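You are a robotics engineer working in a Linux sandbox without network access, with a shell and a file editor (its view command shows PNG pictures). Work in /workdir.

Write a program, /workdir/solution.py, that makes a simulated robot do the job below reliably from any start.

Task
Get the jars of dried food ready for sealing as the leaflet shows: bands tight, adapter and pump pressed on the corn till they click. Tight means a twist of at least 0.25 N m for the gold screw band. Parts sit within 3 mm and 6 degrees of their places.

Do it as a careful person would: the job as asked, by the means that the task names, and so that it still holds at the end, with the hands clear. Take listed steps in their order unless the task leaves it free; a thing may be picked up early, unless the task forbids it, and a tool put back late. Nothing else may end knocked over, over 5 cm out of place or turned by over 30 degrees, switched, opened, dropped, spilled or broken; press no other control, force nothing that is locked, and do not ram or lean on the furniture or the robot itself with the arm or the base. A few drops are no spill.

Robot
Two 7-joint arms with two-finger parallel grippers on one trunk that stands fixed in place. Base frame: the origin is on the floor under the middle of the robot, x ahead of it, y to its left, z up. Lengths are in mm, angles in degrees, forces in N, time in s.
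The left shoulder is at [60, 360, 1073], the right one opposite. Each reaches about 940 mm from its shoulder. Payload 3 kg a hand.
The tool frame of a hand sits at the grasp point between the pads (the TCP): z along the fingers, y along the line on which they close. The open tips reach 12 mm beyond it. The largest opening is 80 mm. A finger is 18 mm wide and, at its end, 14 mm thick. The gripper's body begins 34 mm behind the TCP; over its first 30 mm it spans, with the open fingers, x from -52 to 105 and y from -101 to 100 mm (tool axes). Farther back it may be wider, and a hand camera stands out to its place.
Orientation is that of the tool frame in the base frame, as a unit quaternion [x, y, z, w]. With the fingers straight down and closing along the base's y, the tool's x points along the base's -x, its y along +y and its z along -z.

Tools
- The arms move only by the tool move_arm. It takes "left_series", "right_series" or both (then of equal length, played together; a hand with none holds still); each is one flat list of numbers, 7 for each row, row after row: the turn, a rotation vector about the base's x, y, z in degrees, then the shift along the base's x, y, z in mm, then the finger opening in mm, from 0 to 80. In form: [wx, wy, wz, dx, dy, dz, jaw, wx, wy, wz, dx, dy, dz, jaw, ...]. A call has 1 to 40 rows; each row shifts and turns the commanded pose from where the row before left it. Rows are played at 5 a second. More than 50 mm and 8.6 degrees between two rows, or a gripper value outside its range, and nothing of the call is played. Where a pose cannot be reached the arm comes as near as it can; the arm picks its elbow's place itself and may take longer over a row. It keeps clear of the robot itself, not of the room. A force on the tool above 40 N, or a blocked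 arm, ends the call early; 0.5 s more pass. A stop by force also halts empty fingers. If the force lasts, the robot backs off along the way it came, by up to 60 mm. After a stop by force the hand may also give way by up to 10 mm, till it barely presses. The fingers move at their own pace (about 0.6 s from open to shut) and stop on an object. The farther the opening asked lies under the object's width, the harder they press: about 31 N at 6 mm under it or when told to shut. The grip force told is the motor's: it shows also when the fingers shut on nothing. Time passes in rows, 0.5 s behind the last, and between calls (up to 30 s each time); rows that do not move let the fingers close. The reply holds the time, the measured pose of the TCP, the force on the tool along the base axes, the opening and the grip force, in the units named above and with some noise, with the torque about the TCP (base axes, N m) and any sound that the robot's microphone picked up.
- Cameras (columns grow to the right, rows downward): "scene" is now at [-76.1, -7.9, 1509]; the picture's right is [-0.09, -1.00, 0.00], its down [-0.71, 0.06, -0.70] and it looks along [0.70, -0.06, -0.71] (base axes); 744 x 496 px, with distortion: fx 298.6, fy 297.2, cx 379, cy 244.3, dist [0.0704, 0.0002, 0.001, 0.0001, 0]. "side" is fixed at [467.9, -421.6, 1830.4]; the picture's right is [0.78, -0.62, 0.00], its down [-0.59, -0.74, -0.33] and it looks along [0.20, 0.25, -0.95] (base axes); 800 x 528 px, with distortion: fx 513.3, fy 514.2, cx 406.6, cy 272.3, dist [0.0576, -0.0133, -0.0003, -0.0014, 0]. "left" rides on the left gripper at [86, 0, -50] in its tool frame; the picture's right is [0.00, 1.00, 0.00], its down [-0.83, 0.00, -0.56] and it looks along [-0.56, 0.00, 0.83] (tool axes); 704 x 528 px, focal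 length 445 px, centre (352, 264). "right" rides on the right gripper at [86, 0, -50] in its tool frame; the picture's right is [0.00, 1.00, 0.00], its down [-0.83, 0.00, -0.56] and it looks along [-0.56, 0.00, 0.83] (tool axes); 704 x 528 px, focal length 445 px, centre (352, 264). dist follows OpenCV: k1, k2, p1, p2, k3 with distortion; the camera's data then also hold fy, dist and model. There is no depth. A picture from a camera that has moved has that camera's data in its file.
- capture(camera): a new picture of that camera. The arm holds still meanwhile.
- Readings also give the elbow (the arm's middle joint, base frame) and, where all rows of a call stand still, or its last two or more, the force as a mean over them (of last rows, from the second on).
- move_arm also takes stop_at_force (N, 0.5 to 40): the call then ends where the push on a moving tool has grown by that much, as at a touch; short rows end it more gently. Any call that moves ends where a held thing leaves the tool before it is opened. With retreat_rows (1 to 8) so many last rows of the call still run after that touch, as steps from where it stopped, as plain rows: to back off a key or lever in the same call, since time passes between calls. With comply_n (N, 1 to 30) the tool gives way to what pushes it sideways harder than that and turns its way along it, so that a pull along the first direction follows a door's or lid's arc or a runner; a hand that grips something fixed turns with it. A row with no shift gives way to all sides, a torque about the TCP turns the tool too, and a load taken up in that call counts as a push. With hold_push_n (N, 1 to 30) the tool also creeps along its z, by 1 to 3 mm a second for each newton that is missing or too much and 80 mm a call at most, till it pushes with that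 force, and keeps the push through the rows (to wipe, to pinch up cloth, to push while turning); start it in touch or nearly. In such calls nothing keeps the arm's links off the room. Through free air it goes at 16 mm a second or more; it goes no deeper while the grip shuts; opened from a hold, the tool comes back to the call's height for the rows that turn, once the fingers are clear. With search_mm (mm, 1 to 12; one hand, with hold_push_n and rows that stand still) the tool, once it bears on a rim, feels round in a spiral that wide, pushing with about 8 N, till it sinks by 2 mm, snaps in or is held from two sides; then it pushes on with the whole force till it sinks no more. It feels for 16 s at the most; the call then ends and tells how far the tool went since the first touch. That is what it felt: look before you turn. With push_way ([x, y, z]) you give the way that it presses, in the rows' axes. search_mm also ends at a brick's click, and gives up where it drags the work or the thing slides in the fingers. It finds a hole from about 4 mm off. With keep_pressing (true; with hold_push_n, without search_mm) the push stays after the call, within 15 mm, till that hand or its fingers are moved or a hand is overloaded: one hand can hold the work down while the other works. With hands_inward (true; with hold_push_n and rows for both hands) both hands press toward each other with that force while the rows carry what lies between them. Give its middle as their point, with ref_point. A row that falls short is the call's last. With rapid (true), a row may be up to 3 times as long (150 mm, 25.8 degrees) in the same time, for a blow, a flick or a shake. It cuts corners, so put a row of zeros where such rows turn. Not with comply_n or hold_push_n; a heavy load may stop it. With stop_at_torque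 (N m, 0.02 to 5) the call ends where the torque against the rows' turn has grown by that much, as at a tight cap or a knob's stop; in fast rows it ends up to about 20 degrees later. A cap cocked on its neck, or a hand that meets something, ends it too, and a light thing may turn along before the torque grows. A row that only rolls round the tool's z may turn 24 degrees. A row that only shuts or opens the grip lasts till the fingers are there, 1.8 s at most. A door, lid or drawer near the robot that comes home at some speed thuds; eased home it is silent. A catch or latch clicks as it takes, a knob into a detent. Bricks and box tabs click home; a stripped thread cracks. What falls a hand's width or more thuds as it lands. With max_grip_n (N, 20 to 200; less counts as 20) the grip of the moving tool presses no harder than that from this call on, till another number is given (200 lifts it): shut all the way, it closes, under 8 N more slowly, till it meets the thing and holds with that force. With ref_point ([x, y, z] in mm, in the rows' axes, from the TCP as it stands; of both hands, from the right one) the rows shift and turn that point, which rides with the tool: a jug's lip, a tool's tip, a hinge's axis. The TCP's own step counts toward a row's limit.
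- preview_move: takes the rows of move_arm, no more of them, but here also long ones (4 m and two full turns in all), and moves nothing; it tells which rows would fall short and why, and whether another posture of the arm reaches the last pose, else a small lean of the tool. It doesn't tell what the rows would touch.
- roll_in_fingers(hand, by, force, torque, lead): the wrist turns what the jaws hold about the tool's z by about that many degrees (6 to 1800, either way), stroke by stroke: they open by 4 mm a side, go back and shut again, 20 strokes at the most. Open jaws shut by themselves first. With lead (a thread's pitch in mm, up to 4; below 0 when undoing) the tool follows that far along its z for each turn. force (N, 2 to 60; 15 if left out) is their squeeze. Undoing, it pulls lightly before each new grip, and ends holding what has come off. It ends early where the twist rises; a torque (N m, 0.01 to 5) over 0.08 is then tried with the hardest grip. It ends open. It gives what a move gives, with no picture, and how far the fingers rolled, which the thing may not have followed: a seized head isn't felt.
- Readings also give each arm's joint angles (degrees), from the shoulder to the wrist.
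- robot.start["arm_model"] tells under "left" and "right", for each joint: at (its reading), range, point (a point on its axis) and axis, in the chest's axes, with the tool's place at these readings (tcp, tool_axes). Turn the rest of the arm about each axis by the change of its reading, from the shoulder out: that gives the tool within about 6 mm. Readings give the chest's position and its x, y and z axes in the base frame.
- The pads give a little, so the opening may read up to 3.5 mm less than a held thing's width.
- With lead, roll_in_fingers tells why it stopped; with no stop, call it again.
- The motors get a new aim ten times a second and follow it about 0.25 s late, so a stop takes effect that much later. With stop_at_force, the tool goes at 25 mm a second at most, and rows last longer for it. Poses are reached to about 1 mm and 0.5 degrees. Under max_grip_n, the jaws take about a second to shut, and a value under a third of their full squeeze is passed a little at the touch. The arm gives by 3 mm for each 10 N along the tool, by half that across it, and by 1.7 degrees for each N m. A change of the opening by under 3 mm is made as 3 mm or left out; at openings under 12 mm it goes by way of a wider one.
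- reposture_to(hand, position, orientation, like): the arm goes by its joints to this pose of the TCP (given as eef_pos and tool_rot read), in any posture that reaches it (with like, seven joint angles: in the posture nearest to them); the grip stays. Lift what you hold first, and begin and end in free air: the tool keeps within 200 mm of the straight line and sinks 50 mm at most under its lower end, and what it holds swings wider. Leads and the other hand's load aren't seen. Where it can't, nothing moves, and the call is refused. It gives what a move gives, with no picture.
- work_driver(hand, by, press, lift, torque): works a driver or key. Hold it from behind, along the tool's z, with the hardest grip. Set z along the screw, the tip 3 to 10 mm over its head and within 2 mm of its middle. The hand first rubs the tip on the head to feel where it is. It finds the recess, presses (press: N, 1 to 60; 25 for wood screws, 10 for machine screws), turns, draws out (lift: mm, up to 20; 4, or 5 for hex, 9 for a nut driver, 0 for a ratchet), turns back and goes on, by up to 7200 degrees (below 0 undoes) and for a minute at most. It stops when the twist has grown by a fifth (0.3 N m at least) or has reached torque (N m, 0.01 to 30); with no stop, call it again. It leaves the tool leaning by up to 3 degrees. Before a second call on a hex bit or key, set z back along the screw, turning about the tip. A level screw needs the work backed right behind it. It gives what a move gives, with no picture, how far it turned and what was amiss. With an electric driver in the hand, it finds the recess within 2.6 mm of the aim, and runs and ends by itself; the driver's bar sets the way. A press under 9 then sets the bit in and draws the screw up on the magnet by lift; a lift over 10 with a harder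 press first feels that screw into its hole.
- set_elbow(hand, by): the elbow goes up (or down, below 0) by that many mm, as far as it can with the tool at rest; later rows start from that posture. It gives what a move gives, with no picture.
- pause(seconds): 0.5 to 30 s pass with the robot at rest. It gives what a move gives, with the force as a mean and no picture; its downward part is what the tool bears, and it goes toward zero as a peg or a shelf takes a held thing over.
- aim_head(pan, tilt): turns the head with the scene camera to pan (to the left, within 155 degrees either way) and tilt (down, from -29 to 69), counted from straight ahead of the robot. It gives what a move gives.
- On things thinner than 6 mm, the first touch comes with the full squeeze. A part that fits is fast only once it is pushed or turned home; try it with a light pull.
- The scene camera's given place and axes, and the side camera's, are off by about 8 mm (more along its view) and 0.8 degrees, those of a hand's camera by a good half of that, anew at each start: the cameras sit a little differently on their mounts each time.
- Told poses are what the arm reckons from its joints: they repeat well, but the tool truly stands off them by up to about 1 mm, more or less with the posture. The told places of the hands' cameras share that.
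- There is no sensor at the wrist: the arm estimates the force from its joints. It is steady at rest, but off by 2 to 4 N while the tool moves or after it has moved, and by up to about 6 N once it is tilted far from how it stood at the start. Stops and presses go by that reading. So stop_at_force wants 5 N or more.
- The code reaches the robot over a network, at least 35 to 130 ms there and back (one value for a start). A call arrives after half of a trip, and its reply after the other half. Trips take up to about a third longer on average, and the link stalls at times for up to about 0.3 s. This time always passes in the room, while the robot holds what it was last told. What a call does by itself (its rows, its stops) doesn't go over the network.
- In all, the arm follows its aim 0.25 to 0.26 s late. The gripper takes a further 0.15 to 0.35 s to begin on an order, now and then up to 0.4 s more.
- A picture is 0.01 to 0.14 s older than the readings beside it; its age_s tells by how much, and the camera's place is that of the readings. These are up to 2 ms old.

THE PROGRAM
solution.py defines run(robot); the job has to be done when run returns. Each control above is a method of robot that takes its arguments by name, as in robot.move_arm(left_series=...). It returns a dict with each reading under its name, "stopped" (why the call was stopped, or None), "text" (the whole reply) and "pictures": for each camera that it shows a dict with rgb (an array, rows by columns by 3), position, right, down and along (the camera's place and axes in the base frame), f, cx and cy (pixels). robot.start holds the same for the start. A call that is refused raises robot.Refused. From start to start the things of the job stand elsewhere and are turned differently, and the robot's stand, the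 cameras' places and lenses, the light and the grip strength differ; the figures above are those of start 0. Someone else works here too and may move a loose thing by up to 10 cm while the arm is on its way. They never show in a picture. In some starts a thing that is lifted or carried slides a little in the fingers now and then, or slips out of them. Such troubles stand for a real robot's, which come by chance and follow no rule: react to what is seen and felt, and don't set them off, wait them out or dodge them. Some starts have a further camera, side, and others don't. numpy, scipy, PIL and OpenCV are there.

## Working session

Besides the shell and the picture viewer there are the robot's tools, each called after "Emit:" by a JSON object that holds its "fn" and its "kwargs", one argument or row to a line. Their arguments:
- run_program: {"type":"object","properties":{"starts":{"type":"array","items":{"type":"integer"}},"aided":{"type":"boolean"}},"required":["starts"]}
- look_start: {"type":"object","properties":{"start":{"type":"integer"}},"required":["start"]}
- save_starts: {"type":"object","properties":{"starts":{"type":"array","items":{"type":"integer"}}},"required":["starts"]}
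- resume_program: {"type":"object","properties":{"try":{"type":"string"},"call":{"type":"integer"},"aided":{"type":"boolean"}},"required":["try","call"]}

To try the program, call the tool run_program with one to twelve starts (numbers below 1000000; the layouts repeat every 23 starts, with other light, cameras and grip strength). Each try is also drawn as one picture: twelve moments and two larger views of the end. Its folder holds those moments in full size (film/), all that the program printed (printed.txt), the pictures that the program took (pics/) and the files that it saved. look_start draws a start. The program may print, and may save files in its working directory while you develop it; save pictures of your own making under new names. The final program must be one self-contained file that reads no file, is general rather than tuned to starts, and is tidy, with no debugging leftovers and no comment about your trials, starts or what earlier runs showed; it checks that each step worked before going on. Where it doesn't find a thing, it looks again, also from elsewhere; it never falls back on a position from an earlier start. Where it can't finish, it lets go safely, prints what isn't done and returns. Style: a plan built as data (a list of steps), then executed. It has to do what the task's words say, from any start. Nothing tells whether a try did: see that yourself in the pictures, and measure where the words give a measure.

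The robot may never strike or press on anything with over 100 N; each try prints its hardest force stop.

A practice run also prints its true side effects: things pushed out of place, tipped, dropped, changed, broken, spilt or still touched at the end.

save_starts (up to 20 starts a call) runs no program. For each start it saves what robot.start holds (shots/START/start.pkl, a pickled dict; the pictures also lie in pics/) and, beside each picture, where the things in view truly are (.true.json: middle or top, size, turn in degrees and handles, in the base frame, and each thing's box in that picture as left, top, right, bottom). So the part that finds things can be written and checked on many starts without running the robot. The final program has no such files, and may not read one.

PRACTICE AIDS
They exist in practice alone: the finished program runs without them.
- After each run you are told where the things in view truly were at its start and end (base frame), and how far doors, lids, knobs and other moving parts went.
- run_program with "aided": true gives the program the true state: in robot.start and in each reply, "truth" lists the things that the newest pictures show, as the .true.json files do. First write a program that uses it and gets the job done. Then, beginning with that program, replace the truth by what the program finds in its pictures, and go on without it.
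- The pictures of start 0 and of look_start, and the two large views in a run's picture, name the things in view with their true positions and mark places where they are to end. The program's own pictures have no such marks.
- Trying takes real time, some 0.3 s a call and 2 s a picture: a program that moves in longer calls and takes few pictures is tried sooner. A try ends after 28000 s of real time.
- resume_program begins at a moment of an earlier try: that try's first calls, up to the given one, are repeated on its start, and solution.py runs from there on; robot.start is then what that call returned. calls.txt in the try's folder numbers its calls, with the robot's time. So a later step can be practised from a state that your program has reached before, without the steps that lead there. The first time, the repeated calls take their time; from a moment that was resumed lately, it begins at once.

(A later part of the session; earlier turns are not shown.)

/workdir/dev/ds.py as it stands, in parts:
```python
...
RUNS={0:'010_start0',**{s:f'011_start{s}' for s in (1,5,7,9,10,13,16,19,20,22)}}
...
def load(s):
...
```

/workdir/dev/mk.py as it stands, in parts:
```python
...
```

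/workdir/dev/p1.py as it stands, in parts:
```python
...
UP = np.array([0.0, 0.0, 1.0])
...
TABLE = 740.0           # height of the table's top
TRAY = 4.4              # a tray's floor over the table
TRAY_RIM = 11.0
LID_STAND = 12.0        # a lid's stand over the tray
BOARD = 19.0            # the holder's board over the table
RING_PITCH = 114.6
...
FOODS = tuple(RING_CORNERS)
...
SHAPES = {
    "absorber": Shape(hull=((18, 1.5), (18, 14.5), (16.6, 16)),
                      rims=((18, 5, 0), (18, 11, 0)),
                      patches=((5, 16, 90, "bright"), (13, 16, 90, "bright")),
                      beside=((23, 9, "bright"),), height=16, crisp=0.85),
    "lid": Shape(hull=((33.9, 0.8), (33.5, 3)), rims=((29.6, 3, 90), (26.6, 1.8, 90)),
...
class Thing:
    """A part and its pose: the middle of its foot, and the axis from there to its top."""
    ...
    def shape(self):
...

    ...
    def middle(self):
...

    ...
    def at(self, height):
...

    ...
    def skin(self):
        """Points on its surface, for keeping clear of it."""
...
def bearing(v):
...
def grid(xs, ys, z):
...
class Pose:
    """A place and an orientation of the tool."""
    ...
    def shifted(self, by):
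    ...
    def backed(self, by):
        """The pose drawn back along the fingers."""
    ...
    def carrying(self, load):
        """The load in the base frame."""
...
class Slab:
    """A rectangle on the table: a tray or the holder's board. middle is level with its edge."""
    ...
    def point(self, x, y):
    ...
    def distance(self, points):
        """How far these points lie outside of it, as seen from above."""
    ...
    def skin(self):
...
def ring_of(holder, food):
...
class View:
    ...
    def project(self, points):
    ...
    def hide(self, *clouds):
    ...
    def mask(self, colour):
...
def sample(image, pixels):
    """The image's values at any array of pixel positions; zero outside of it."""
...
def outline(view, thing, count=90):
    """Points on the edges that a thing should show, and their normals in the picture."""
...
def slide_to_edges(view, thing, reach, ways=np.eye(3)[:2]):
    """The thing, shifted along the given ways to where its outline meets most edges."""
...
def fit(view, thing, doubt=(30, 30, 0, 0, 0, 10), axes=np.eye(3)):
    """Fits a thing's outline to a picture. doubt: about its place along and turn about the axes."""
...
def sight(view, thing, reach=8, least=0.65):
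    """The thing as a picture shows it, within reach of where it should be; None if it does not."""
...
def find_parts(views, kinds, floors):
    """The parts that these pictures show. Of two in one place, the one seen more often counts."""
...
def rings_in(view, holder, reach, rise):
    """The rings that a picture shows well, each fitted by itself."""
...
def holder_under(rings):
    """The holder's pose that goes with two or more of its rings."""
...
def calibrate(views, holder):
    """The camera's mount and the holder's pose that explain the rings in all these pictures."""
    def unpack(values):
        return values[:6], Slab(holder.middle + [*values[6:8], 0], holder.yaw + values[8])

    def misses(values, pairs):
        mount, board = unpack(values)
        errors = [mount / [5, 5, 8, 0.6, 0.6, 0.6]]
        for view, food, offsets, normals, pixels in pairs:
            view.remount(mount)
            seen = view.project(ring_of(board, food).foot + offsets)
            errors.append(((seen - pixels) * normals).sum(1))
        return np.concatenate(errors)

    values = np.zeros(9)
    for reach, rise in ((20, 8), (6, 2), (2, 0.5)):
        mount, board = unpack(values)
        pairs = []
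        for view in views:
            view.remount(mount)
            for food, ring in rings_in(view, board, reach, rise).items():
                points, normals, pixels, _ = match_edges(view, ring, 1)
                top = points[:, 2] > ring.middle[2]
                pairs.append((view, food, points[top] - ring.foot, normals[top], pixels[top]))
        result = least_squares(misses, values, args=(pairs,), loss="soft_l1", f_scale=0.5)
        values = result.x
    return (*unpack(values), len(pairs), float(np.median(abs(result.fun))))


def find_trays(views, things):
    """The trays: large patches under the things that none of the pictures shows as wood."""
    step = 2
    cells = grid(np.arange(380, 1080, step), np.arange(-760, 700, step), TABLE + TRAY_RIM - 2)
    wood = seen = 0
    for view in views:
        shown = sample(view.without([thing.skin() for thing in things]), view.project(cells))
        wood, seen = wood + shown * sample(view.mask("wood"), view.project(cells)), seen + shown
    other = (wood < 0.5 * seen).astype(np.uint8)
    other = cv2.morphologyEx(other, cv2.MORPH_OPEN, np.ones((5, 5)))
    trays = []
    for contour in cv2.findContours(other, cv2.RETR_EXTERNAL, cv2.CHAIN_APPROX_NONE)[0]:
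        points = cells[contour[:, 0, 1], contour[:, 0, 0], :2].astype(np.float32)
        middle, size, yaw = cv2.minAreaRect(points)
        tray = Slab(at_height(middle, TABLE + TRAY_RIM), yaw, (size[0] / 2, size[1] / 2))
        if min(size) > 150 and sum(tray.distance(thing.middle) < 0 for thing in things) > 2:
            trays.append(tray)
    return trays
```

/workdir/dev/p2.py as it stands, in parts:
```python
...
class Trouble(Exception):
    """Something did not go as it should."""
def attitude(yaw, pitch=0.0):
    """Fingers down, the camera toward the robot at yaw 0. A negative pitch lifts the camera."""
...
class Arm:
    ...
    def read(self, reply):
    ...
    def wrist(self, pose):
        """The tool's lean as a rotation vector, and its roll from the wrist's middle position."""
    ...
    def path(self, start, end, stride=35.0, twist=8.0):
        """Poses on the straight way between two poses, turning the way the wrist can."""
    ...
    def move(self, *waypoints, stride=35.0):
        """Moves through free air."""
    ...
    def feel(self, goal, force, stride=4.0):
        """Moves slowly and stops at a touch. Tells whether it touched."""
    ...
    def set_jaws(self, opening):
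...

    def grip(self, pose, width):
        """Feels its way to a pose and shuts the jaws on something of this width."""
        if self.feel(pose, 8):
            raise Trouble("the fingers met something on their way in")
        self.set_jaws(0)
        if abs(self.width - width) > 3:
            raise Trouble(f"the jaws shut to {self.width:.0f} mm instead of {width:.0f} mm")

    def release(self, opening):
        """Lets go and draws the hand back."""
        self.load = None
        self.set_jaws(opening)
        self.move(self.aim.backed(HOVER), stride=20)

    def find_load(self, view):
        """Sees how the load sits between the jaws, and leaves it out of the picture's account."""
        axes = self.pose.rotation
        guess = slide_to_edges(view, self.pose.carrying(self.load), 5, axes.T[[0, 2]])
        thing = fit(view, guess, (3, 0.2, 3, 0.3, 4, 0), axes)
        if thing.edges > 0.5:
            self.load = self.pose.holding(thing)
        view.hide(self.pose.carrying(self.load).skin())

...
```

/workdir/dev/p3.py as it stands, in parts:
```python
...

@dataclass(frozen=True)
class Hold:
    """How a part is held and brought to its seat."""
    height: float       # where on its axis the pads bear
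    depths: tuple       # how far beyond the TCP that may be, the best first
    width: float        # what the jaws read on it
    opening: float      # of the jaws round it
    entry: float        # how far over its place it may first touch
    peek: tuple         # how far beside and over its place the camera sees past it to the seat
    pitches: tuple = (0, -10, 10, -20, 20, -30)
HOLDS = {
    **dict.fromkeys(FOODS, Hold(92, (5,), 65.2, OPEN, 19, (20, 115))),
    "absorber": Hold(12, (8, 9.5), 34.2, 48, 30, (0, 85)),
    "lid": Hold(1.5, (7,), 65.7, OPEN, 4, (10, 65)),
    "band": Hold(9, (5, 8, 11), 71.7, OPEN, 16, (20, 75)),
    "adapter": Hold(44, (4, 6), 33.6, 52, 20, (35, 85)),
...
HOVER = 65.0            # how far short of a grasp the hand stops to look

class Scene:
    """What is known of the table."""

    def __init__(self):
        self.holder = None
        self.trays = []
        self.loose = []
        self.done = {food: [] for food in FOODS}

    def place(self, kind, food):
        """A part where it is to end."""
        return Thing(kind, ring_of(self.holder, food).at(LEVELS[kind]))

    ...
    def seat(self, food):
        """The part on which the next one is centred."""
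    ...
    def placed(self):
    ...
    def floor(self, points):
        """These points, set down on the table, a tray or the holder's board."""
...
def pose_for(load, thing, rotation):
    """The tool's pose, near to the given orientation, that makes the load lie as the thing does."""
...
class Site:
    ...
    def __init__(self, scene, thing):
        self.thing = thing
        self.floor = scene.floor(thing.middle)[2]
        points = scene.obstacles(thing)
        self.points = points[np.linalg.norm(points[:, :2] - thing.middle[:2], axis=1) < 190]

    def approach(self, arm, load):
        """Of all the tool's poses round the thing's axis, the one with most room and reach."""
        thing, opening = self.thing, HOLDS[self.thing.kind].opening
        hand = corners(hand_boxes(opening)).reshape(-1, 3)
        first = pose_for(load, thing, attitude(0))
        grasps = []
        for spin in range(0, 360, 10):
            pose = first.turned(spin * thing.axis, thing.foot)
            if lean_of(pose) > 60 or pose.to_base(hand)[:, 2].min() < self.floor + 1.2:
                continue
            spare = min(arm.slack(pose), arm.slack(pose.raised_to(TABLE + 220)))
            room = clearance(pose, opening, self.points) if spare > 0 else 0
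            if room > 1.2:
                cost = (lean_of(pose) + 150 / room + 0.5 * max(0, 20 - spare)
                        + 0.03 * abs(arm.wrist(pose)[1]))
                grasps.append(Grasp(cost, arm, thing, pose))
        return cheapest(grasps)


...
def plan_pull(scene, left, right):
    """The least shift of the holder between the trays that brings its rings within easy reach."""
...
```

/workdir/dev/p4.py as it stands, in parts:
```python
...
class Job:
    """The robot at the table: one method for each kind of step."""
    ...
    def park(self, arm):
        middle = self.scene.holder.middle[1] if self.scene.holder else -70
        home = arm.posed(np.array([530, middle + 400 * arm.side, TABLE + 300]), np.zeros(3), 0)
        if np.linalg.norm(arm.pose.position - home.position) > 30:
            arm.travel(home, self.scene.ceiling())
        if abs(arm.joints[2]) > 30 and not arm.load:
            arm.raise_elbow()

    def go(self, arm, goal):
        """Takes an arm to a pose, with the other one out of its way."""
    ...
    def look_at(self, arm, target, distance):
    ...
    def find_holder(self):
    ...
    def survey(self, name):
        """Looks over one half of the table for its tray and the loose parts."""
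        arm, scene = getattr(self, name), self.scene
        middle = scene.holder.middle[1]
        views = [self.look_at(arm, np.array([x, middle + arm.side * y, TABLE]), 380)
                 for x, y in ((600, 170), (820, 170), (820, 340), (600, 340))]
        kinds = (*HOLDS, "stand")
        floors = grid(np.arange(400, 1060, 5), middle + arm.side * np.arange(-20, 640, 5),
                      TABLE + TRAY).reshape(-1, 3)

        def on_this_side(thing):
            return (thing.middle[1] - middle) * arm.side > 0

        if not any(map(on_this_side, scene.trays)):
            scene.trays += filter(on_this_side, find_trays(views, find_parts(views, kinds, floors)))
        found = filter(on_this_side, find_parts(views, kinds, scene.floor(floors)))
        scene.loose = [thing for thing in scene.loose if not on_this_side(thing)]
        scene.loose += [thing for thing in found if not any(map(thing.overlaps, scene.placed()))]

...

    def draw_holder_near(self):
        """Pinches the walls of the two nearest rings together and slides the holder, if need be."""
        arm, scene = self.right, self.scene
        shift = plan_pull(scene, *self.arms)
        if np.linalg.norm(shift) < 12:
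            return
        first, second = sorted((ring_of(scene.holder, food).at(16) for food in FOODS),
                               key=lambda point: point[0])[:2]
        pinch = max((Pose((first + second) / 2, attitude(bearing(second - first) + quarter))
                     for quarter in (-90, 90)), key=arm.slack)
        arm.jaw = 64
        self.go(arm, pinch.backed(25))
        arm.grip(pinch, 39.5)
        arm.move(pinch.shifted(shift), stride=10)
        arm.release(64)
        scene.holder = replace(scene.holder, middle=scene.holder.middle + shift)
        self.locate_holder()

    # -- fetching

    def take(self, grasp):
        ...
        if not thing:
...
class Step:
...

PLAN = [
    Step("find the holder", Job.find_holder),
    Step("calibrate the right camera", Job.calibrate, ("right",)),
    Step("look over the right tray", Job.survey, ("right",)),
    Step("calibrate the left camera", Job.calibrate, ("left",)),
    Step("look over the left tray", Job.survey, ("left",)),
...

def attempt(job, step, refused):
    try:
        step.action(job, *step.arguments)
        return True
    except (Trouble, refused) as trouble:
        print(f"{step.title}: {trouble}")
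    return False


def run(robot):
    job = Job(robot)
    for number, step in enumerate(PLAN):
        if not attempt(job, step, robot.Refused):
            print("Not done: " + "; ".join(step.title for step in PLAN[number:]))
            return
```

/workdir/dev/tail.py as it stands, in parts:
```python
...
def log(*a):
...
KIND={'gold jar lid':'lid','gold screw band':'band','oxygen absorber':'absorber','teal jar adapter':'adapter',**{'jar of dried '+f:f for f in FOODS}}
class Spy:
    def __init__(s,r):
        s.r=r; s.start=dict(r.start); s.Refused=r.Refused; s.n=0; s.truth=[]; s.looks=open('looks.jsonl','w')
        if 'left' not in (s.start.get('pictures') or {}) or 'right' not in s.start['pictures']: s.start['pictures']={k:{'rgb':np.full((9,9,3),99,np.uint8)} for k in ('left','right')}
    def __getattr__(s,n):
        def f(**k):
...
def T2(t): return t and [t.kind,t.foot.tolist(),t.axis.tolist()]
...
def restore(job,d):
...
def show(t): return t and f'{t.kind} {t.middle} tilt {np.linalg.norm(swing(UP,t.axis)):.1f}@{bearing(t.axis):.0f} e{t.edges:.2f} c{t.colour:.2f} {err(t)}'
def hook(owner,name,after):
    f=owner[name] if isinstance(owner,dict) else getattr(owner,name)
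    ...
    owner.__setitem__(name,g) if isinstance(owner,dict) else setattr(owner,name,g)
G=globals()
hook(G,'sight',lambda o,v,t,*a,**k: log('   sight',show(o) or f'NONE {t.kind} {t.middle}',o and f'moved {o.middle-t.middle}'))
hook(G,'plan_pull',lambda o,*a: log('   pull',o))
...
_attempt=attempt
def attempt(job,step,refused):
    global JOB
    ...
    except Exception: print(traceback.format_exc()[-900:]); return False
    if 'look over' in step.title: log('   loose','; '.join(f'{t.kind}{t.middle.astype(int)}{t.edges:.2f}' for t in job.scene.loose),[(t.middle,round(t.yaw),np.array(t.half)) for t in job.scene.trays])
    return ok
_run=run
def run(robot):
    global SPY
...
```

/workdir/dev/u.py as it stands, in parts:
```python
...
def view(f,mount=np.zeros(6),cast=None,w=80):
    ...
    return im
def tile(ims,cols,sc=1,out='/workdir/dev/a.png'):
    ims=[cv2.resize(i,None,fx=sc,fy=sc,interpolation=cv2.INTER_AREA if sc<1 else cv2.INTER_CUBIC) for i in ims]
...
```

```bash
cd /workdir/dev; cat > lk.py <<'E'
"""replays the looks of a run offline"""
import json,glob,sys,time,os
exec(''.join(open(f'/workdir/dev/p{i}.py').read() for i in (1,2,3,4)))
np.set_printoptions(precision=1,suppress=True,linewidth=170)
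_t=open('/workdir/dev/tail.py').read(); exec(_t[_t.index('KIND='):_t.index('class Spy')]); exec(_t[_t.index('def T2'):_t.index('def hook')])
class O: pass
SPY=O()
def pic(f):
    d=json.load(open(f[:-4]+'.json')); d={k:(np.array(v) if isinstance(v,list) else v) for k,v in d.items()}; d['rgb']=cv2.imread(f)[:,:,::-1].copy(); return d
def looks(run): return {d['n']:d for d in map(json.loads,open(f'/workdir/runs/{run}/looks.jsonl'))}
import pickle; _r=O(); _r.start=pickle.load(open('/workdir/shots/0/start.pkl','rb')); _r.start['pictures']={k:{'rgb':np.full((9,9,3),99,np.uint8)} for k in ('left','right')}
def look(run,n):
    d=looks(run)[n]; job=Job(_r); restore(job,d['state']); a=getattr(job,d['arm']); a.pose=a.aim=Pose(*map(np.array,d['pose'])); a.width=d['width']
    p=pic(f'/workdir/runs/{run}/pics/{n:03d}_{a.name}.png'); _r.capture=lambda camera:{'pictures':{camera:p}}
    SPY.truth=d['truth']; return job,a,a.look()
def true(kind,near):
    c=min((np.array(q['centre']) for q in SPY.truth if KIND.get(q['name'],'pump' if 'pump' in q['name'] else '')==kind),key=lambda c:np.linalg.norm(c-near))
    return Thing(kind,c-SHAPES[kind].height/2*UP)
def draw(v,things=(),im=None,col=(255,0,255)):
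    im=v.rgb[:,:,::-1].copy() if im is None else im
    for t in things:
        for p in v.project(outline(v,t)[0] if isinstance(t,Thing) else t.skin()): cv2.circle(im,(int(round(p[0])),int(round(p[1]))),1,col,-1)
    return im
def tile(ims,cols,sc=1,out='/workdir/dev/a.png'):
    ims=[cv2.resize(i,None,fx=sc,fy=sc,interpolation=cv2.INTER_AREA if sc<1 else cv2.INTER_CUBIC) for i in ims]
    while len(ims)%cols: ims.append(ims[0]*0)
    cv2.imwrite(out,np.vstack([np.hstack(ims[i:i+cols]) for i in range(0,len(ims),cols)]))
E
ls ../runs/014_start0/pics | grep png | tr '\n' ' '; cat > t.py <<'E'
exec(open('lk.py').read())
R='014_start0'; ims=[]
job,a,v=look(R,62); t=true('peas',a.pose.position); ims.append(draw(v,[t]))
tr=job.scene.trays
for n in (18,22,57): _,_,v=look(R,n); ims.append(draw(v,tr))
tile(ims,2,.9)
E
python t.py
```

```text
000_left.png 000_right.png 000_scene.png 000_side.png 004_right.png 008_right.png 010_right.png 013_right.png 015_right.png 018_right.png 020_right.png 023_right.png 025_right.png 028_right.png 030_right.png 035_left.png 037_left.png 040_left.png 042_left.png 045_left.png 047_left.png 050_left.png 052_left.png 055_left.png 057_left.png 069_right.png 072_left.png 079_left.png 084_left.png 088_right.png Traceback (most recent call last):
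  File "/workdir/dev/t.py", line 3, in <module>
    job,a,v=look(R,62); t=true('peas',a.pose.position); ims.append(draw(v,[t]))
            ~~~~^^^^^^
  File "<string>", line 14, in look
  File "<string>", line 9, in pic
FileNotFoundError: [Errno 2] No such file or directory: '/workdir/runs/014_start0/pics/062_left.json'
```

View /workdir/dev/a.png

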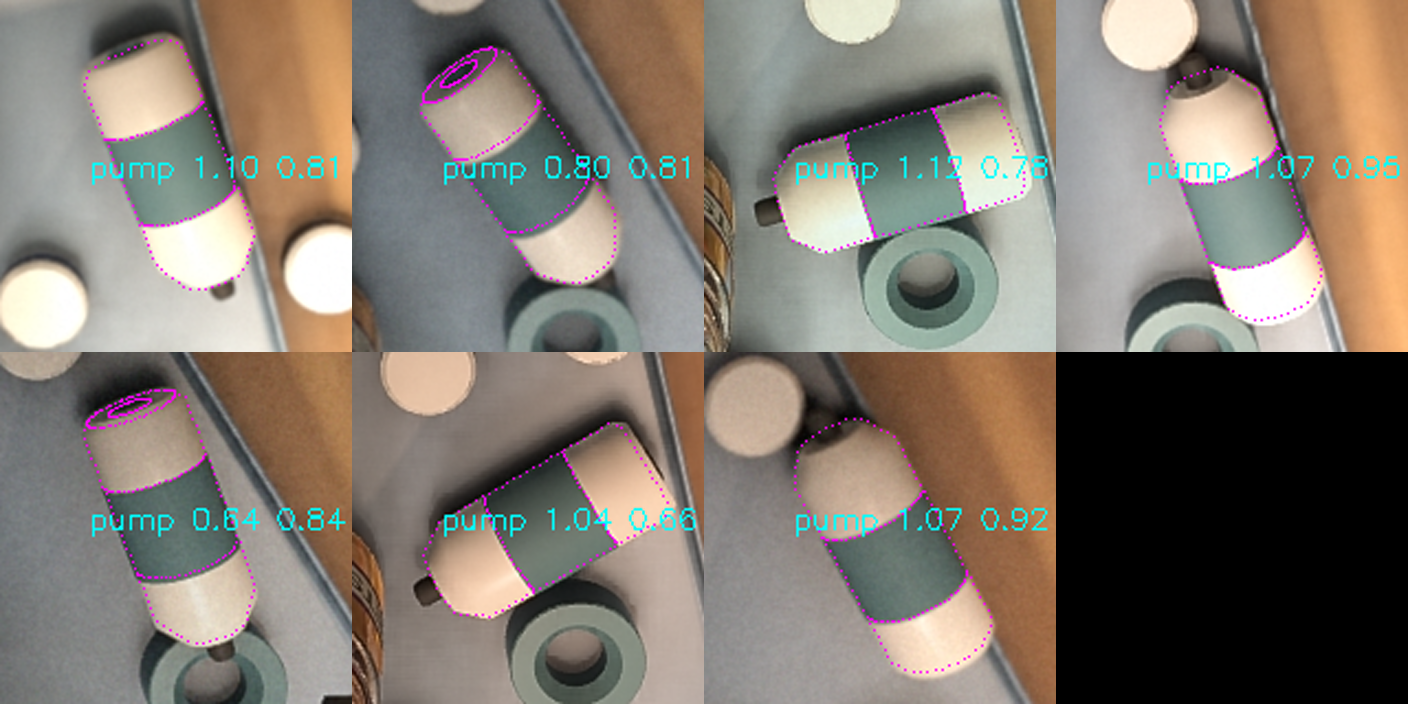

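```bash
cd /workdir/dev; python - <<'E'
p=open('lk.py').read()
p=p.replace("""p=pic(f'/workdir/runs/{run}/pics/{n:03d}_{a.name}.png')""","""fs=sorted(glob.glob(f'/workdir/runs/{run}/pics/*t.png'),key=lambda f:int(os.path.basename(f).split('_')[0])); ns=list(looks(run)); p=pic(fs[ns.index(n)-len(ns)])""")
open('lk.py','w').write(p)
E
sed -n '60,63p' ../runs/014_start0/calls.txt; python t.py
```

```text
60 154.0 s move_arm
61 157.9 s move_arm
62 158.0 s capture
63 159.7 s move_arm
```

View /workdir/dev/a.png

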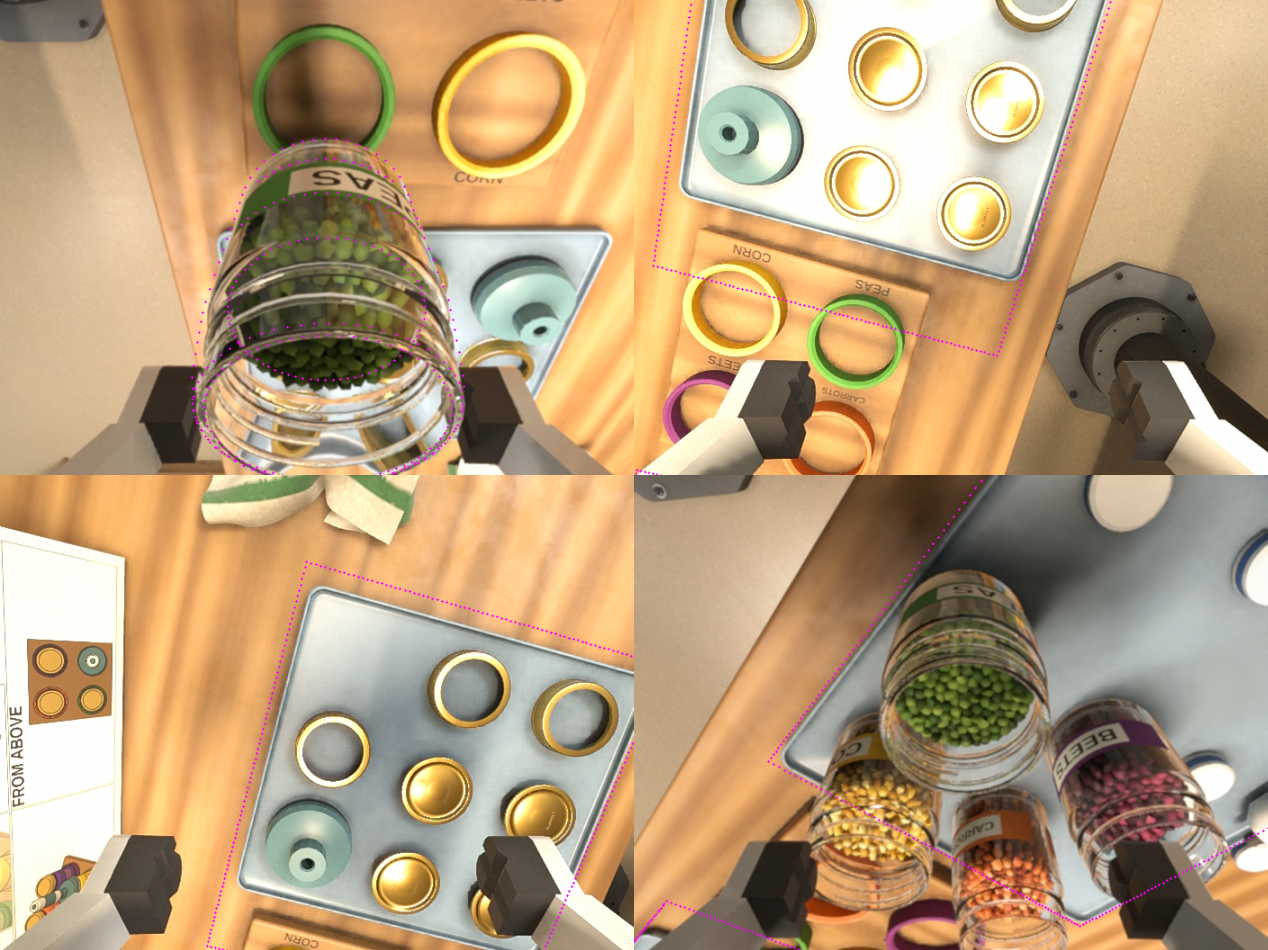

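```bash
cd /workdir/dev; python - <<'E'
p=open('p1.py').read()
p=p[:p.index('def find_trays')]+'''def find_tray(views, cells):
    """Where a tray's rim best parts the wood from the rest on a grid, and how well: 1 at best."""
    step = cells[1, 0, 0] - cells[0, 0, 0]
    shown = [sample(view.clear, view.project(cells)) for view in views]
    votes = [1 - 2 * sample(view.mask("wood"), view.project(cells)) for view in views]
    metal = (np.multiply(shown, votes).sum(0) / np.maximum(sum(shown), 1)).astype(np.float32)
    around = grid(*[np.arange(-250 // step, 250 // step + 1) * step] * 2, 0)
    found = []
    for yaw in range(180):
        outside = Slab(np.zeros(3), yaw, TRAY_HALF).distance(around)
        template = -np.sign(outside) * (abs(outside) < 12)
        match = cv2.filter2D(metal, -1, template / abs(template).sum(), borderType=cv2.BORDER_CONSTANT)
        found.append((Slab(cells.reshape(-1, 3)[match.argmax()], yaw, TRAY_HALF), float(match.max())))
    return max(found, key=lambda entry: entry[1])
'''
p=p.replace('''TRAY_RIM = 11.0
''','''TRAY_RIM = 11.0
TRAY_HALF = (166.0, 155.0)
''')
open('p1.py','w').write(p)
E
cat > t18.py <<'E'
from ds import *
from multiprocessing import Pool
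def one(s):
    cv2.setNumThreads(1); vs,cal,fs=load(s); ims=[]; o=str(s)
    hy=[t for f in glob.glob(f'/workdir/shots/{s}/pics/*.true.json') for t in json.load(open(f))['things'] if 'holder' in t['name']][0]['centre'][1]
    for side,n in ((1,'left'),(-1,'right')):
        v=[x for x in vs if n in x.fn]
        if not v: continue
        t0=time.time(); t,m=find_tray(v,grid(np.arange(380,1080,2),hy+side*330+np.arange(-300,300,2),750)); o+=f' {t.middle[:2]} {t.yaw} {m:.2f} {time.time()-t0:.1f}s'
        c=np.array([[t.point(x,y) for y in range(190,-190,-2)] for x in range(190,-190,-2)]); im=sample(v[2].rgb,v[2].project(c))[...,::-1].copy()
        im[(abs(t.distance(c))<1.01)&(np.indices(im.shape[:2]).sum(0)%4==0)]=(255,0,255); ims.append(im)
    print(o); return ims
if __name__=='__main__': tile(sum(Pool(2).map(one,RUNS),[]),7,1)
E
python t18.py; cat > t.py <<'E'
exec(open('lk.py').read())
job,a,v=look('014_start0',62); t=a.pose.carrying(a.load); ax=a.pose.rotation
print(show(t)); print(show(fit(v,t,(3,.2,3,.3,4,0),ax))); g=slide_to_edges(v,t,5,ax.T[[0,2]]); print(show(g),show(fit(v,g,(3,.2,3,.3,4,0),ax)))
E
python t.py
```

```text
0 [694. 185.] 0 0.82 1.5s [ 696. -425.] 0 0.89 1.5s
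1 [694. 134.] 0 0.86 1.5s
9 [706. 339.] 1 0.76 1.5s [ 682. -273.] 2 0.82 1.5s
10 [742. 143.] 2 0.71 1.5s [ 734. -465.] 177 0.85 1.6s
22 [744. 134.] 0 0.79 1.5s
5 [746. 336.] 0 0.76 1.5s [ 718. -276.] 0 0.82 1.5s
7 [750. 301.] 2 0.84 1.5s [ 754. -315.] 0 0.90 1.5s
13 [744. 185.] 0 0.80 1.5s [ 736. -413.] 178 0.86 1.5s
16 [750. 145.] 4 0.81 1.6s
19 [744. 236.] 0 0.85 1.6s [ 744. -374.] 0 0.88 1.5s
20 [646. 184.] 0 0.76 1.6s [ 646. -424.] 0 0.88 1.6s
peas [ 620.  -182.2  921.9] tilt 0.4@-27 e0.00 c0.00 err [ 0.  -0.2 -0.1]
peas [ 620.2 -183.1  921.1] tilt 0.5@-64 e0.65 c0.33 err [ 0.2 -1.1 -0.9]
peas [ 620.  -185.   916.9] tilt 0.4@-27 e0.00 c0.00 err [ 0.  -3.  -5.1] peas [ 620.  -186.   915.9] tilt 0.3@-52 e0.73 c0.34 err [ 0.  -4.  -6.1]
```

View /workdir/dev/a.png

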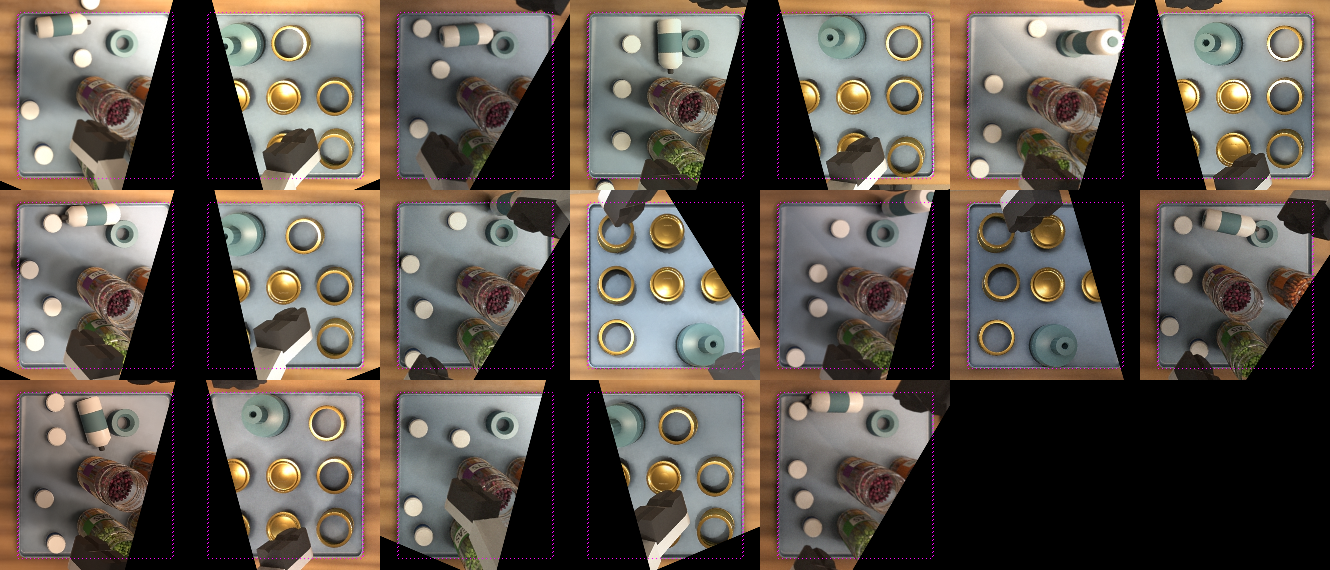

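```bash
cd /workdir/dev; cat > ed.py <<'E'
def sub(f,a,b,count=1):
    f='/workdir/dev/'+f; p=open(f).read(); assert a in p,(f,a[:60]); open(f,'w').write(p.replace(a,b) if count==0 else p.replace(a,b,count))
def between(f,a,z,b):
    """replaces from a up to (not including) z"""
    f='/workdir/dev/'+f; p=open(f).read(); i=p.index(a); j=p.index(z,i+1) if z else len(p); open(f,'w').write(p[:i]+b+p[j:])
E
python - <<'E'
from ed import *
between('p2.py','        axes = self.pose.rotation\n','        if thing.edges > 0.5','''        axes, thing = self.pose.rotation, self.pose.carrying(self.load)
        kept, slid = (fit(view, guess, (3, 0.2, 3, 0.3, 4, 0), axes)
                      for guess in (thing, slide_to_edges(view, thing, 5, axes.T[[0, 2]])))
        thing = slid if slid.edges > kept.edges + 0.15 else kept
''')
between('p2.py','    def grip(self','    def release','''    def grip(self, pose, width):
        """Feels its way to a pose and shuts the jaws on something of this width."""
        if self.feel(pose, 8):
            raise Trouble("the fingers met something on their way in")
        opening = self.jaw
        self.set_jaws(0)
        shut = self.width
        if abs(shut - width) > 3:
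            self.set_jaws(opening)
            raise Trouble(f"the jaws shut to {shut:.0f} mm instead of {width:.0f} mm")

''')
sub('p4.py','arm.grip(pinch, 39.5)','arm.grip(pinch, 41.5)')
sub('p4.py','middle + 400 * arm.side','middle + 440 * arm.side')
between('p4.py','        kinds = (*HOLDS, "stand")','    def draw_holder_near','''        for view in views:
            view.hide(*(thing.skin() for thing in scene.placed()))

        def half(step, z):
            across = middle + 320 * arm.side + np.arange(-340, 340, step)
            return grid(np.arange(400, 1060, step), across, z)

        def on_this_side(thing):
            return (thing.middle[1] - middle) * arm.side > 0

        if not any(map(on_this_side, scene.trays)):
            tray, match = find_tray(views, half(2, TABLE + TRAY_RIM))
            if match < 0.45:
                raise Trouble(f"the {name} tray is not to be seen")
            scene.trays.append(tray)
        found = find_parts(views, (*HOLDS, "stand"), scene.floor(half(5, 0).reshape(-1, 3)))
        scene.loose = [thing for thing in scene.loose if not on_this_side(thing)]
        scene.loose += [thing for thing in found
                        if on_this_side(thing) and not any(map(thing.overlaps, scene.placed()))]

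    def locate_holder(self, arm):
        """Measures the holder's pose anew."""
        scene = self.scene
        view = self.look_at(arm, scene.holder.middle, 330)
        rings = rings_in(view, find_holder(view)[0], 8, 0)
        if len(rings) < 2:
            raise Trouble("the holder's rings are not to be seen")
        scene.holder = holder_under(rings)

    def take_stock(self):
        """After a trouble: looks where everything is now, with the hands that are free."""
        free = [arm for arm in self.arms if not arm.load]
        if len(self.scene.trays) == 2:
            for arm in free:
                self.survey(arm.name)

''')
sub('p4.py','        self.locate_holder()','        self.locate_holder(arm)')
between('p4.py','def attempt(job','def run(','''def attempt(job, step, refused):
    """Carries out a step, several times if need be. Tells whether it worked."""
    for number in range(ATTEMPTS):
        try:
            if number:
                job.take_stock()
            step.action(job, *step.arguments)
            return True
        except (Trouble, refused) as trouble:
            print(f"{step.title}: {trouble}")
    return False


''')
sub('p4.py','PLAN = [','ATTEMPTS = 3\nPLAN = [')
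sub('p3.py','''        self.floor = scene.floor(thing.middle)[2]
''','''        self.floor = scene.floor(thing.middle)[2]
        self.leftward = thing.middle[1] - scene.holder.middle[1]
''')
sub('p3.py','''                        + 0.03 * abs(arm.wrist(pose)[1]))''','''                        + 0.03 * abs(arm.wrist(pose)[1]) + crossing)''')
sub('p3.py','''        first = pose_for(load, thing, attitude(0))
''','''        first = pose_for(load, thing, attitude(0))
        crossing = (max(0, -self.leftward * arm.side) / 90) ** 4
''')
sub('tail.py',"""log('   loose','; '.join(f'{t.kind}{t.middle.astype(int)}{t.edges:.2f}' for t in job.scene.loose),[(t.middle,round(t.yaw),np.array(t.half)) for t in job.scene.trays])""","""log('   loose',' '.join(f'{t.kind[:4]}{t.edges:.1f}' for t in job.scene.loose))""")
sub('tail.py',"G=globals()","G=globals()\nhook(Trouble,'__init__',lambda o,s,m: log('   !! TROUBLE',m))")
E
python mk.py
```

```text
(no output)
```

Emit:
{"fn": "run_program", "kwargs": {
  "starts": [0],
  "aided": true
}}

```text
start 0: the program ran to its end; ended at 230 s after 88 calls; force stops 0; side effects: sealing base is still touched; picture: runs/015_start0/film.png
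truly, at the start (base frame, mm): jar holder middle [724.0, -129.0, 758.0], turned -1.0 degrees; jar of dried corn middle [591.0, 85.0, 793.0], turned -90.0 degrees; oxygen absorber middle [580.0, 290.0, 752.0], turned -90.0 degrees; gold jar lid middle [591.0, -325.0, 758.0], turned -90.0 degrees; jar of dried peas middle [571.0, 185.0, 793.0], turned -165.0 degrees; oxygen absorber middle [668.0, 317.0, 752.0], turned -152.0 degrees; gold jar lid middle [591.0, -425.0, 758.0], turned -90.0 degrees; jar of dried carrots middle [695.0, 85.0, 793.0], turned -90.0 degrees; oxygen absorber middle [770.0, 214.0, 752.0], turned 8.0 degrees; gold jar lid middle [695.0, -325.0, 758.0], turned -90.0 degrees; jar of dried beets middle [695.0, 185.0, 793.0], turned -90.0 degrees; oxygen absorber middle [884.0, 197.0, 748.0], turned -153.0 degrees; gold jar lid middle [695.0, -425.0, 758.0], turned -90.0 degrees; gold screw band middle [591.0, -525.0, 753.0], turned -90.0 degrees; gold screw band middle [695.0, -525.0, 753.0], turned -90.0 degrees; gold screw band middle [801.0, -437.0, 753.0], turned -80.0 degrees
truly, at the end (base frame, mm): jar holder middle [636.0, -126.0, 758.0], turned -3.0 degrees; jar of dried corn middle [591.0, 85.0, 793.0], turned -90.0 degrees; oxygen absorber middle [580.0, 290.0, 752.0], turned -90.0 degrees; gold jar lid middle [591.0, -325.0, 758.0], turned -90.0 degrees; jar of dried peas middle [571.0, 185.0, 793.0], turned -165.0 degrees; oxygen absorber middle [668.0, 317.0, 752.0], turned -152.0 degrees; gold jar lid middle [591.0, -425.0, 758.0], turned -90.0 degrees; jar of dried carrots middle [695.0, 85.0, 793.0], turned -90.0 degrees; oxygen absorber middle [770.0, 214.0, 752.0], turned 8.0 degrees; gold jar lid middle [695.0, -325.0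, 758.0], turned -90.0 degrees; jar of dried beets middle [695.0, 185.0, 793.0], turned -90.0 degrees; oxygen absorber middle [884.0, 197.0, 748.0], turned -153.0 degrees; gold jar lid middle [695.0, -425.0, 758.0], turned -90.0 degrees; gold screw band middle [591.0, -525.0, 753.0], turned -90.0 degrees; gold screw band middle [695.0, -525.0, 753.0], turned -90.0 degrees; gold screw band middle [801.0, -437.0, 753.0], turned -80.0 degrees
bring the holder within reach: the fingers met something on their way in
bring the holder within reach: the fingers met something on their way in
bring the holder within reach: the fingers met something on their way in
Not done: bring the holder within reach; stand the peas in the holder; stand the corn in the holder; stand the carrots in the holder; stand the beets in the holder; lay an absorber on the peas; lay an absorber on the corn; lay an absorber on the carrots; lay an absorber on the beets; lay a lid on the peas; lay a lid on the corn; lay a lid on the carrots; lay a lid on the beets; set a band on the peas; set a band on the carrots; set a band on the beets; press the adapter on the corn; press the pump into the adapter
```

```bash
cd /workdir/runs/015_start0; sed -n '/bring the holder/,$p' log.txt | head -14; grep -B3 TROUBLE log.txt | tail -9
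```

```text
== bring the holder within reach (call 45)
   pull [-45.7  20.3   0. ]
 #46 114s l move13 [ 529.6  315.  1040.3] F [0 1 1] Tz 0.09 w 80.1 j3 -26 ey 388 
 #47 119s r move18 [ 667.1 -124.   798.7] F [0 0 0] Tz 0.04 w 64.1 j3 4 ey -275 
 #48 121s r move7 stop_at_force=8 [ 666.8 -123.9  789.1] F [1 0 0] Tz -0.06 w 64.1 j3 4 ey -274 stopped in row 5 (right hand): the force on the tool changed by as muc
   !! TROUBLE the fingers met something on their way in
 #49 125s r move19 [ 529.9 -565.6 1040.9] F [ 0  0 -1] Tz -0.06 w 64.1 j3 -10 ey -387 
 #50 129s l move15 [ 603.6   52.3 1033.9] F [-1 -1  1] Tz 0.16 w 80.1 j3 -10 ey 251 
 #51 LOOK left
 #52 133s l move16 [ 827.8   42.6 1033.6] F [-1  0  0] Tz 0.15 w 80.1 j3 5 ey 261 
 #53 LOOK left
 #54 137s l move16 [ 823.6  222.7 1033.7] F [ 0 -2  1] Tz 0.11 w 80.1 j3 -18 ey 259 
 #55 LOOK left
 #56 140s l move9 [ 601.6  223.5 1033.9] F [-1  0  2] Tz 0.04 w 80.1 j3 -19 ey 311 
   pull [-45.7  20.3   0. ]
 #67 173s r move20 [ 666.9 -123.   799.3] F [ 1 -1  1] Tz -0.01 w 64.1 j3 5 ey -277 
 #68 175s r move7 stop_at_force=8 [ 666.6 -124.3  789.2] F [0 0 0] Tz 0.03 w 64.1 j3 5 ey -276 stopped in row 5 (right hand): the force on the tool changed by as muc
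   !! TROUBLE the fingers met something on their way in
--
   pull [-45.7  20.3   0. ]
 #87 228s r move20 [ 667.5 -123.3  799.2] F [ 0  0 -1] Tz 0.04 w 64.1 j3 6 ey -279 
 #88 230s r move7 stop_at_force=8 [ 667.6 -123.4  789.1] F [0 0 0] Tz 0.02 w 64.1 j3 5 ey -279 stopped in row 6 (right hand): the force on the tool changed by as muc
   !! TROUBLE the fingers met something on their way in
```

```bash
cd /workdir/dev; python - <<'E'
from ed import *
between('p4.py','    def locate_holder','    # -- fetching','''    def locate_holder(self, arm):
        """Measures the holder's pose anew."""
        scene = self.scene
        for x, y in ((0, 0), (-70, 60), (40, -60)):
            view = self.look_at(arm, scene.holder.middle + [x, y * arm.side, 0], 380)
            guess = replace(scene, holder=find_holder(view)[0])
            seats = {food: sight(view, guess.seat(food)) for food in FOODS}
            seats = {food: seat for food, seat in seats.items() if seat}
            if len(seats) > 2:
                scene.holder = holder_under(seats)
                return
        raise Trouble("the holder is not to be seen")

    def take_stock(self):
        """After a trouble: looks where everything is now, with the hands that are free."""
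        free = [arm for arm in self.arms if not arm.load]
        if len(self.scene.trays) == 2:
            self.locate_holder(free[-1])
            for arm in reversed(free):
                self.survey(arm.name)

    def draw_holder_near(self):
        """Pinches the walls of the two nearest rings together and slides the holder, if need be."""
        arm, scene = self.right, self.scene
        shift = plan_pull(scene, *self.arms)
        if np.linalg.norm(shift) < 12:
            return

        def pinch(first, second):
            yaw = bearing(second.foot - first.foot)
            return max((Pose((first.at(16) + second.at(16)) / 2, attitude(yaw + quarter))
                        for quarter in (-90, 90)), key=lambda pose: -abs(arm.wrist(pose)[1]))

        rings = sorted((ring_of(scene.holder, food) for food in FOODS), key=lambda r: r.foot[0])[:2]
        arm.jaw = 64
        self.go(arm, pinch(*rings).backed(1.5 * HOVER))
        view = arm.look()
        rings = [sight(view, ring) for ring in rings]
        if not all(rings):
            raise Trouble("the holder is no longer where it was")
        arm.move(pinch(*rings).backed(22))
        arm.grip(pinch(*rings), 41.5)
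        arm.move(arm.aim.shifted(shift), stride=10)
        arm.release(64)
        self.locate_holder(arm)

''')
between('p3.py','class Scene:','    def place(','''@dataclass
class Scene:
    """What is known of the table."""
    holder: Slab = None
    trays: list = field(default_factory=list)
    loose: list = field(default_factory=list)
    done: dict = field(default_factory=lambda: {food: [] for food in FOODS})

''')
E
cat > x1.py <<'E'
def shots(job):
    for arm in job.arms:
        if not arm.load: job.look_at(arm,job.scene.holder.middle,380)
for t in ('absorber on the peas','lid on the peas','band on the peas','the pump'):
    PLAN.insert([t in s.title for s in PLAN].index(True),Step('shots',shots))
E
sed -i 's/print("Not done: " + "; ".join(step.title for step in PLAN\[number:\]))/print(f"Not done: {step.title}, and the {len(PLAN) - number - 1} steps after it.")/' p4.py
python mk.py --extra x1.py
```

```text
(no output)
```

Emit:
{"fn": "run_program", "kwargs": {
  "starts": [0],
  "aided": true
}}

```text
start 0: the program ran to its end; ended at 621 s after 310 calls; force stops 0; side effects: none; picture: runs/016_start0/film.png
truly, at the start (base frame, mm): jar holder middle [724.0, -129.0, 758.0], turned -1.0 degrees; jar of dried corn middle [591.0, 85.0, 793.0], turned -90.0 degrees; oxygen absorber middle [580.0, 290.0, 752.0], turned -90.0 degrees; gold jar lid middle [591.0, -325.0, 758.0], turned -90.0 degrees; jar of dried peas middle [571.0, 185.0, 793.0], turned -165.0 degrees; oxygen absorber middle [668.0, 317.0, 752.0], turned -152.0 degrees; gold jar lid middle [591.0, -425.0, 758.0], turned -90.0 degrees; jar of dried carrots middle [695.0, 85.0, 793.0], turned -90.0 degrees; oxygen absorber middle [770.0, 214.0, 752.0],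 turned 8.0 degrees; gold jar lid middle [695.0, -325.0, 758.0], turned -90.0 degrees; jar of dried beets middle [695.0, 185.0, 793.0], turned -90.0 degrees; oxygen absorber middle [884.0, 197.0, 748.0], turned -153.0 degrees; gold jar lid middle [695.0, -425.0, 758.0], turned -90.0 degrees; gold screw band middle [591.0, -525.0, 753.0], turned -90.0 degrees; gold screw band middle [695.0, -525.0, 753.0], turned -90.0 degrees; gold screw band middle [801.0, -437.0, 753.0], turned -80.0 degrees
truly, at the end (base frame, mm): jar holder middle [679.0, -110.0, 758.0], turned -2.0 degrees; jar of dried corn middle [736.0, -168.0, 808.0], turned -80.0 degrees; oxygen absorber middle [611.0, -161.0, 835.0], turned -93.0 degrees; gold jar lid middle [624.0, -48.0, 857.0], turned -90.0 degrees; jar of dried peas middle [619.0, -162.0, 808.0], turned 155.0 degrees; oxygen absorber middle [616.0, -42.0, 835.0], turned -110.0 degrees; gold jar lid middle [736.0, -168.0, 857.0], turned -96.0 degrees; jar of dried carrots middle [624.0, -48.0, 808.0], turned -97.0 degrees; oxygen absorber middle [736.0, -165.0, 835.0], turned -103.0 degrees; gold jar lid middle [738.0, -52.0, 857.0], turned -161.0 degrees; jar of dried beets middle [738.0, -52.0, 808.0], turned -70.0 degrees; oxygen absorber middle [738.0, -51.0, 835.0], turned 127.0 degrees; gold jar lid middle [619.0, -162.0, 857.0], turned -98.0 degrees; gold screw band middle [738.0, -52.0, 856.0], turned -114.0 degrees; gold screw band middle [619.0, -162.0, 856.0], turned -113.0 degrees; gold screw band middle [624.0, -48.0, 856.0], turned -80.0 degrees
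press the adapter on the corn: the right arm fell short
press the adapter on the corn: no adapter is to be seen
press the adapter on the corn: no adapter is to be seen
Not done: press the adapter on the corn, and the 2 steps after it.
```

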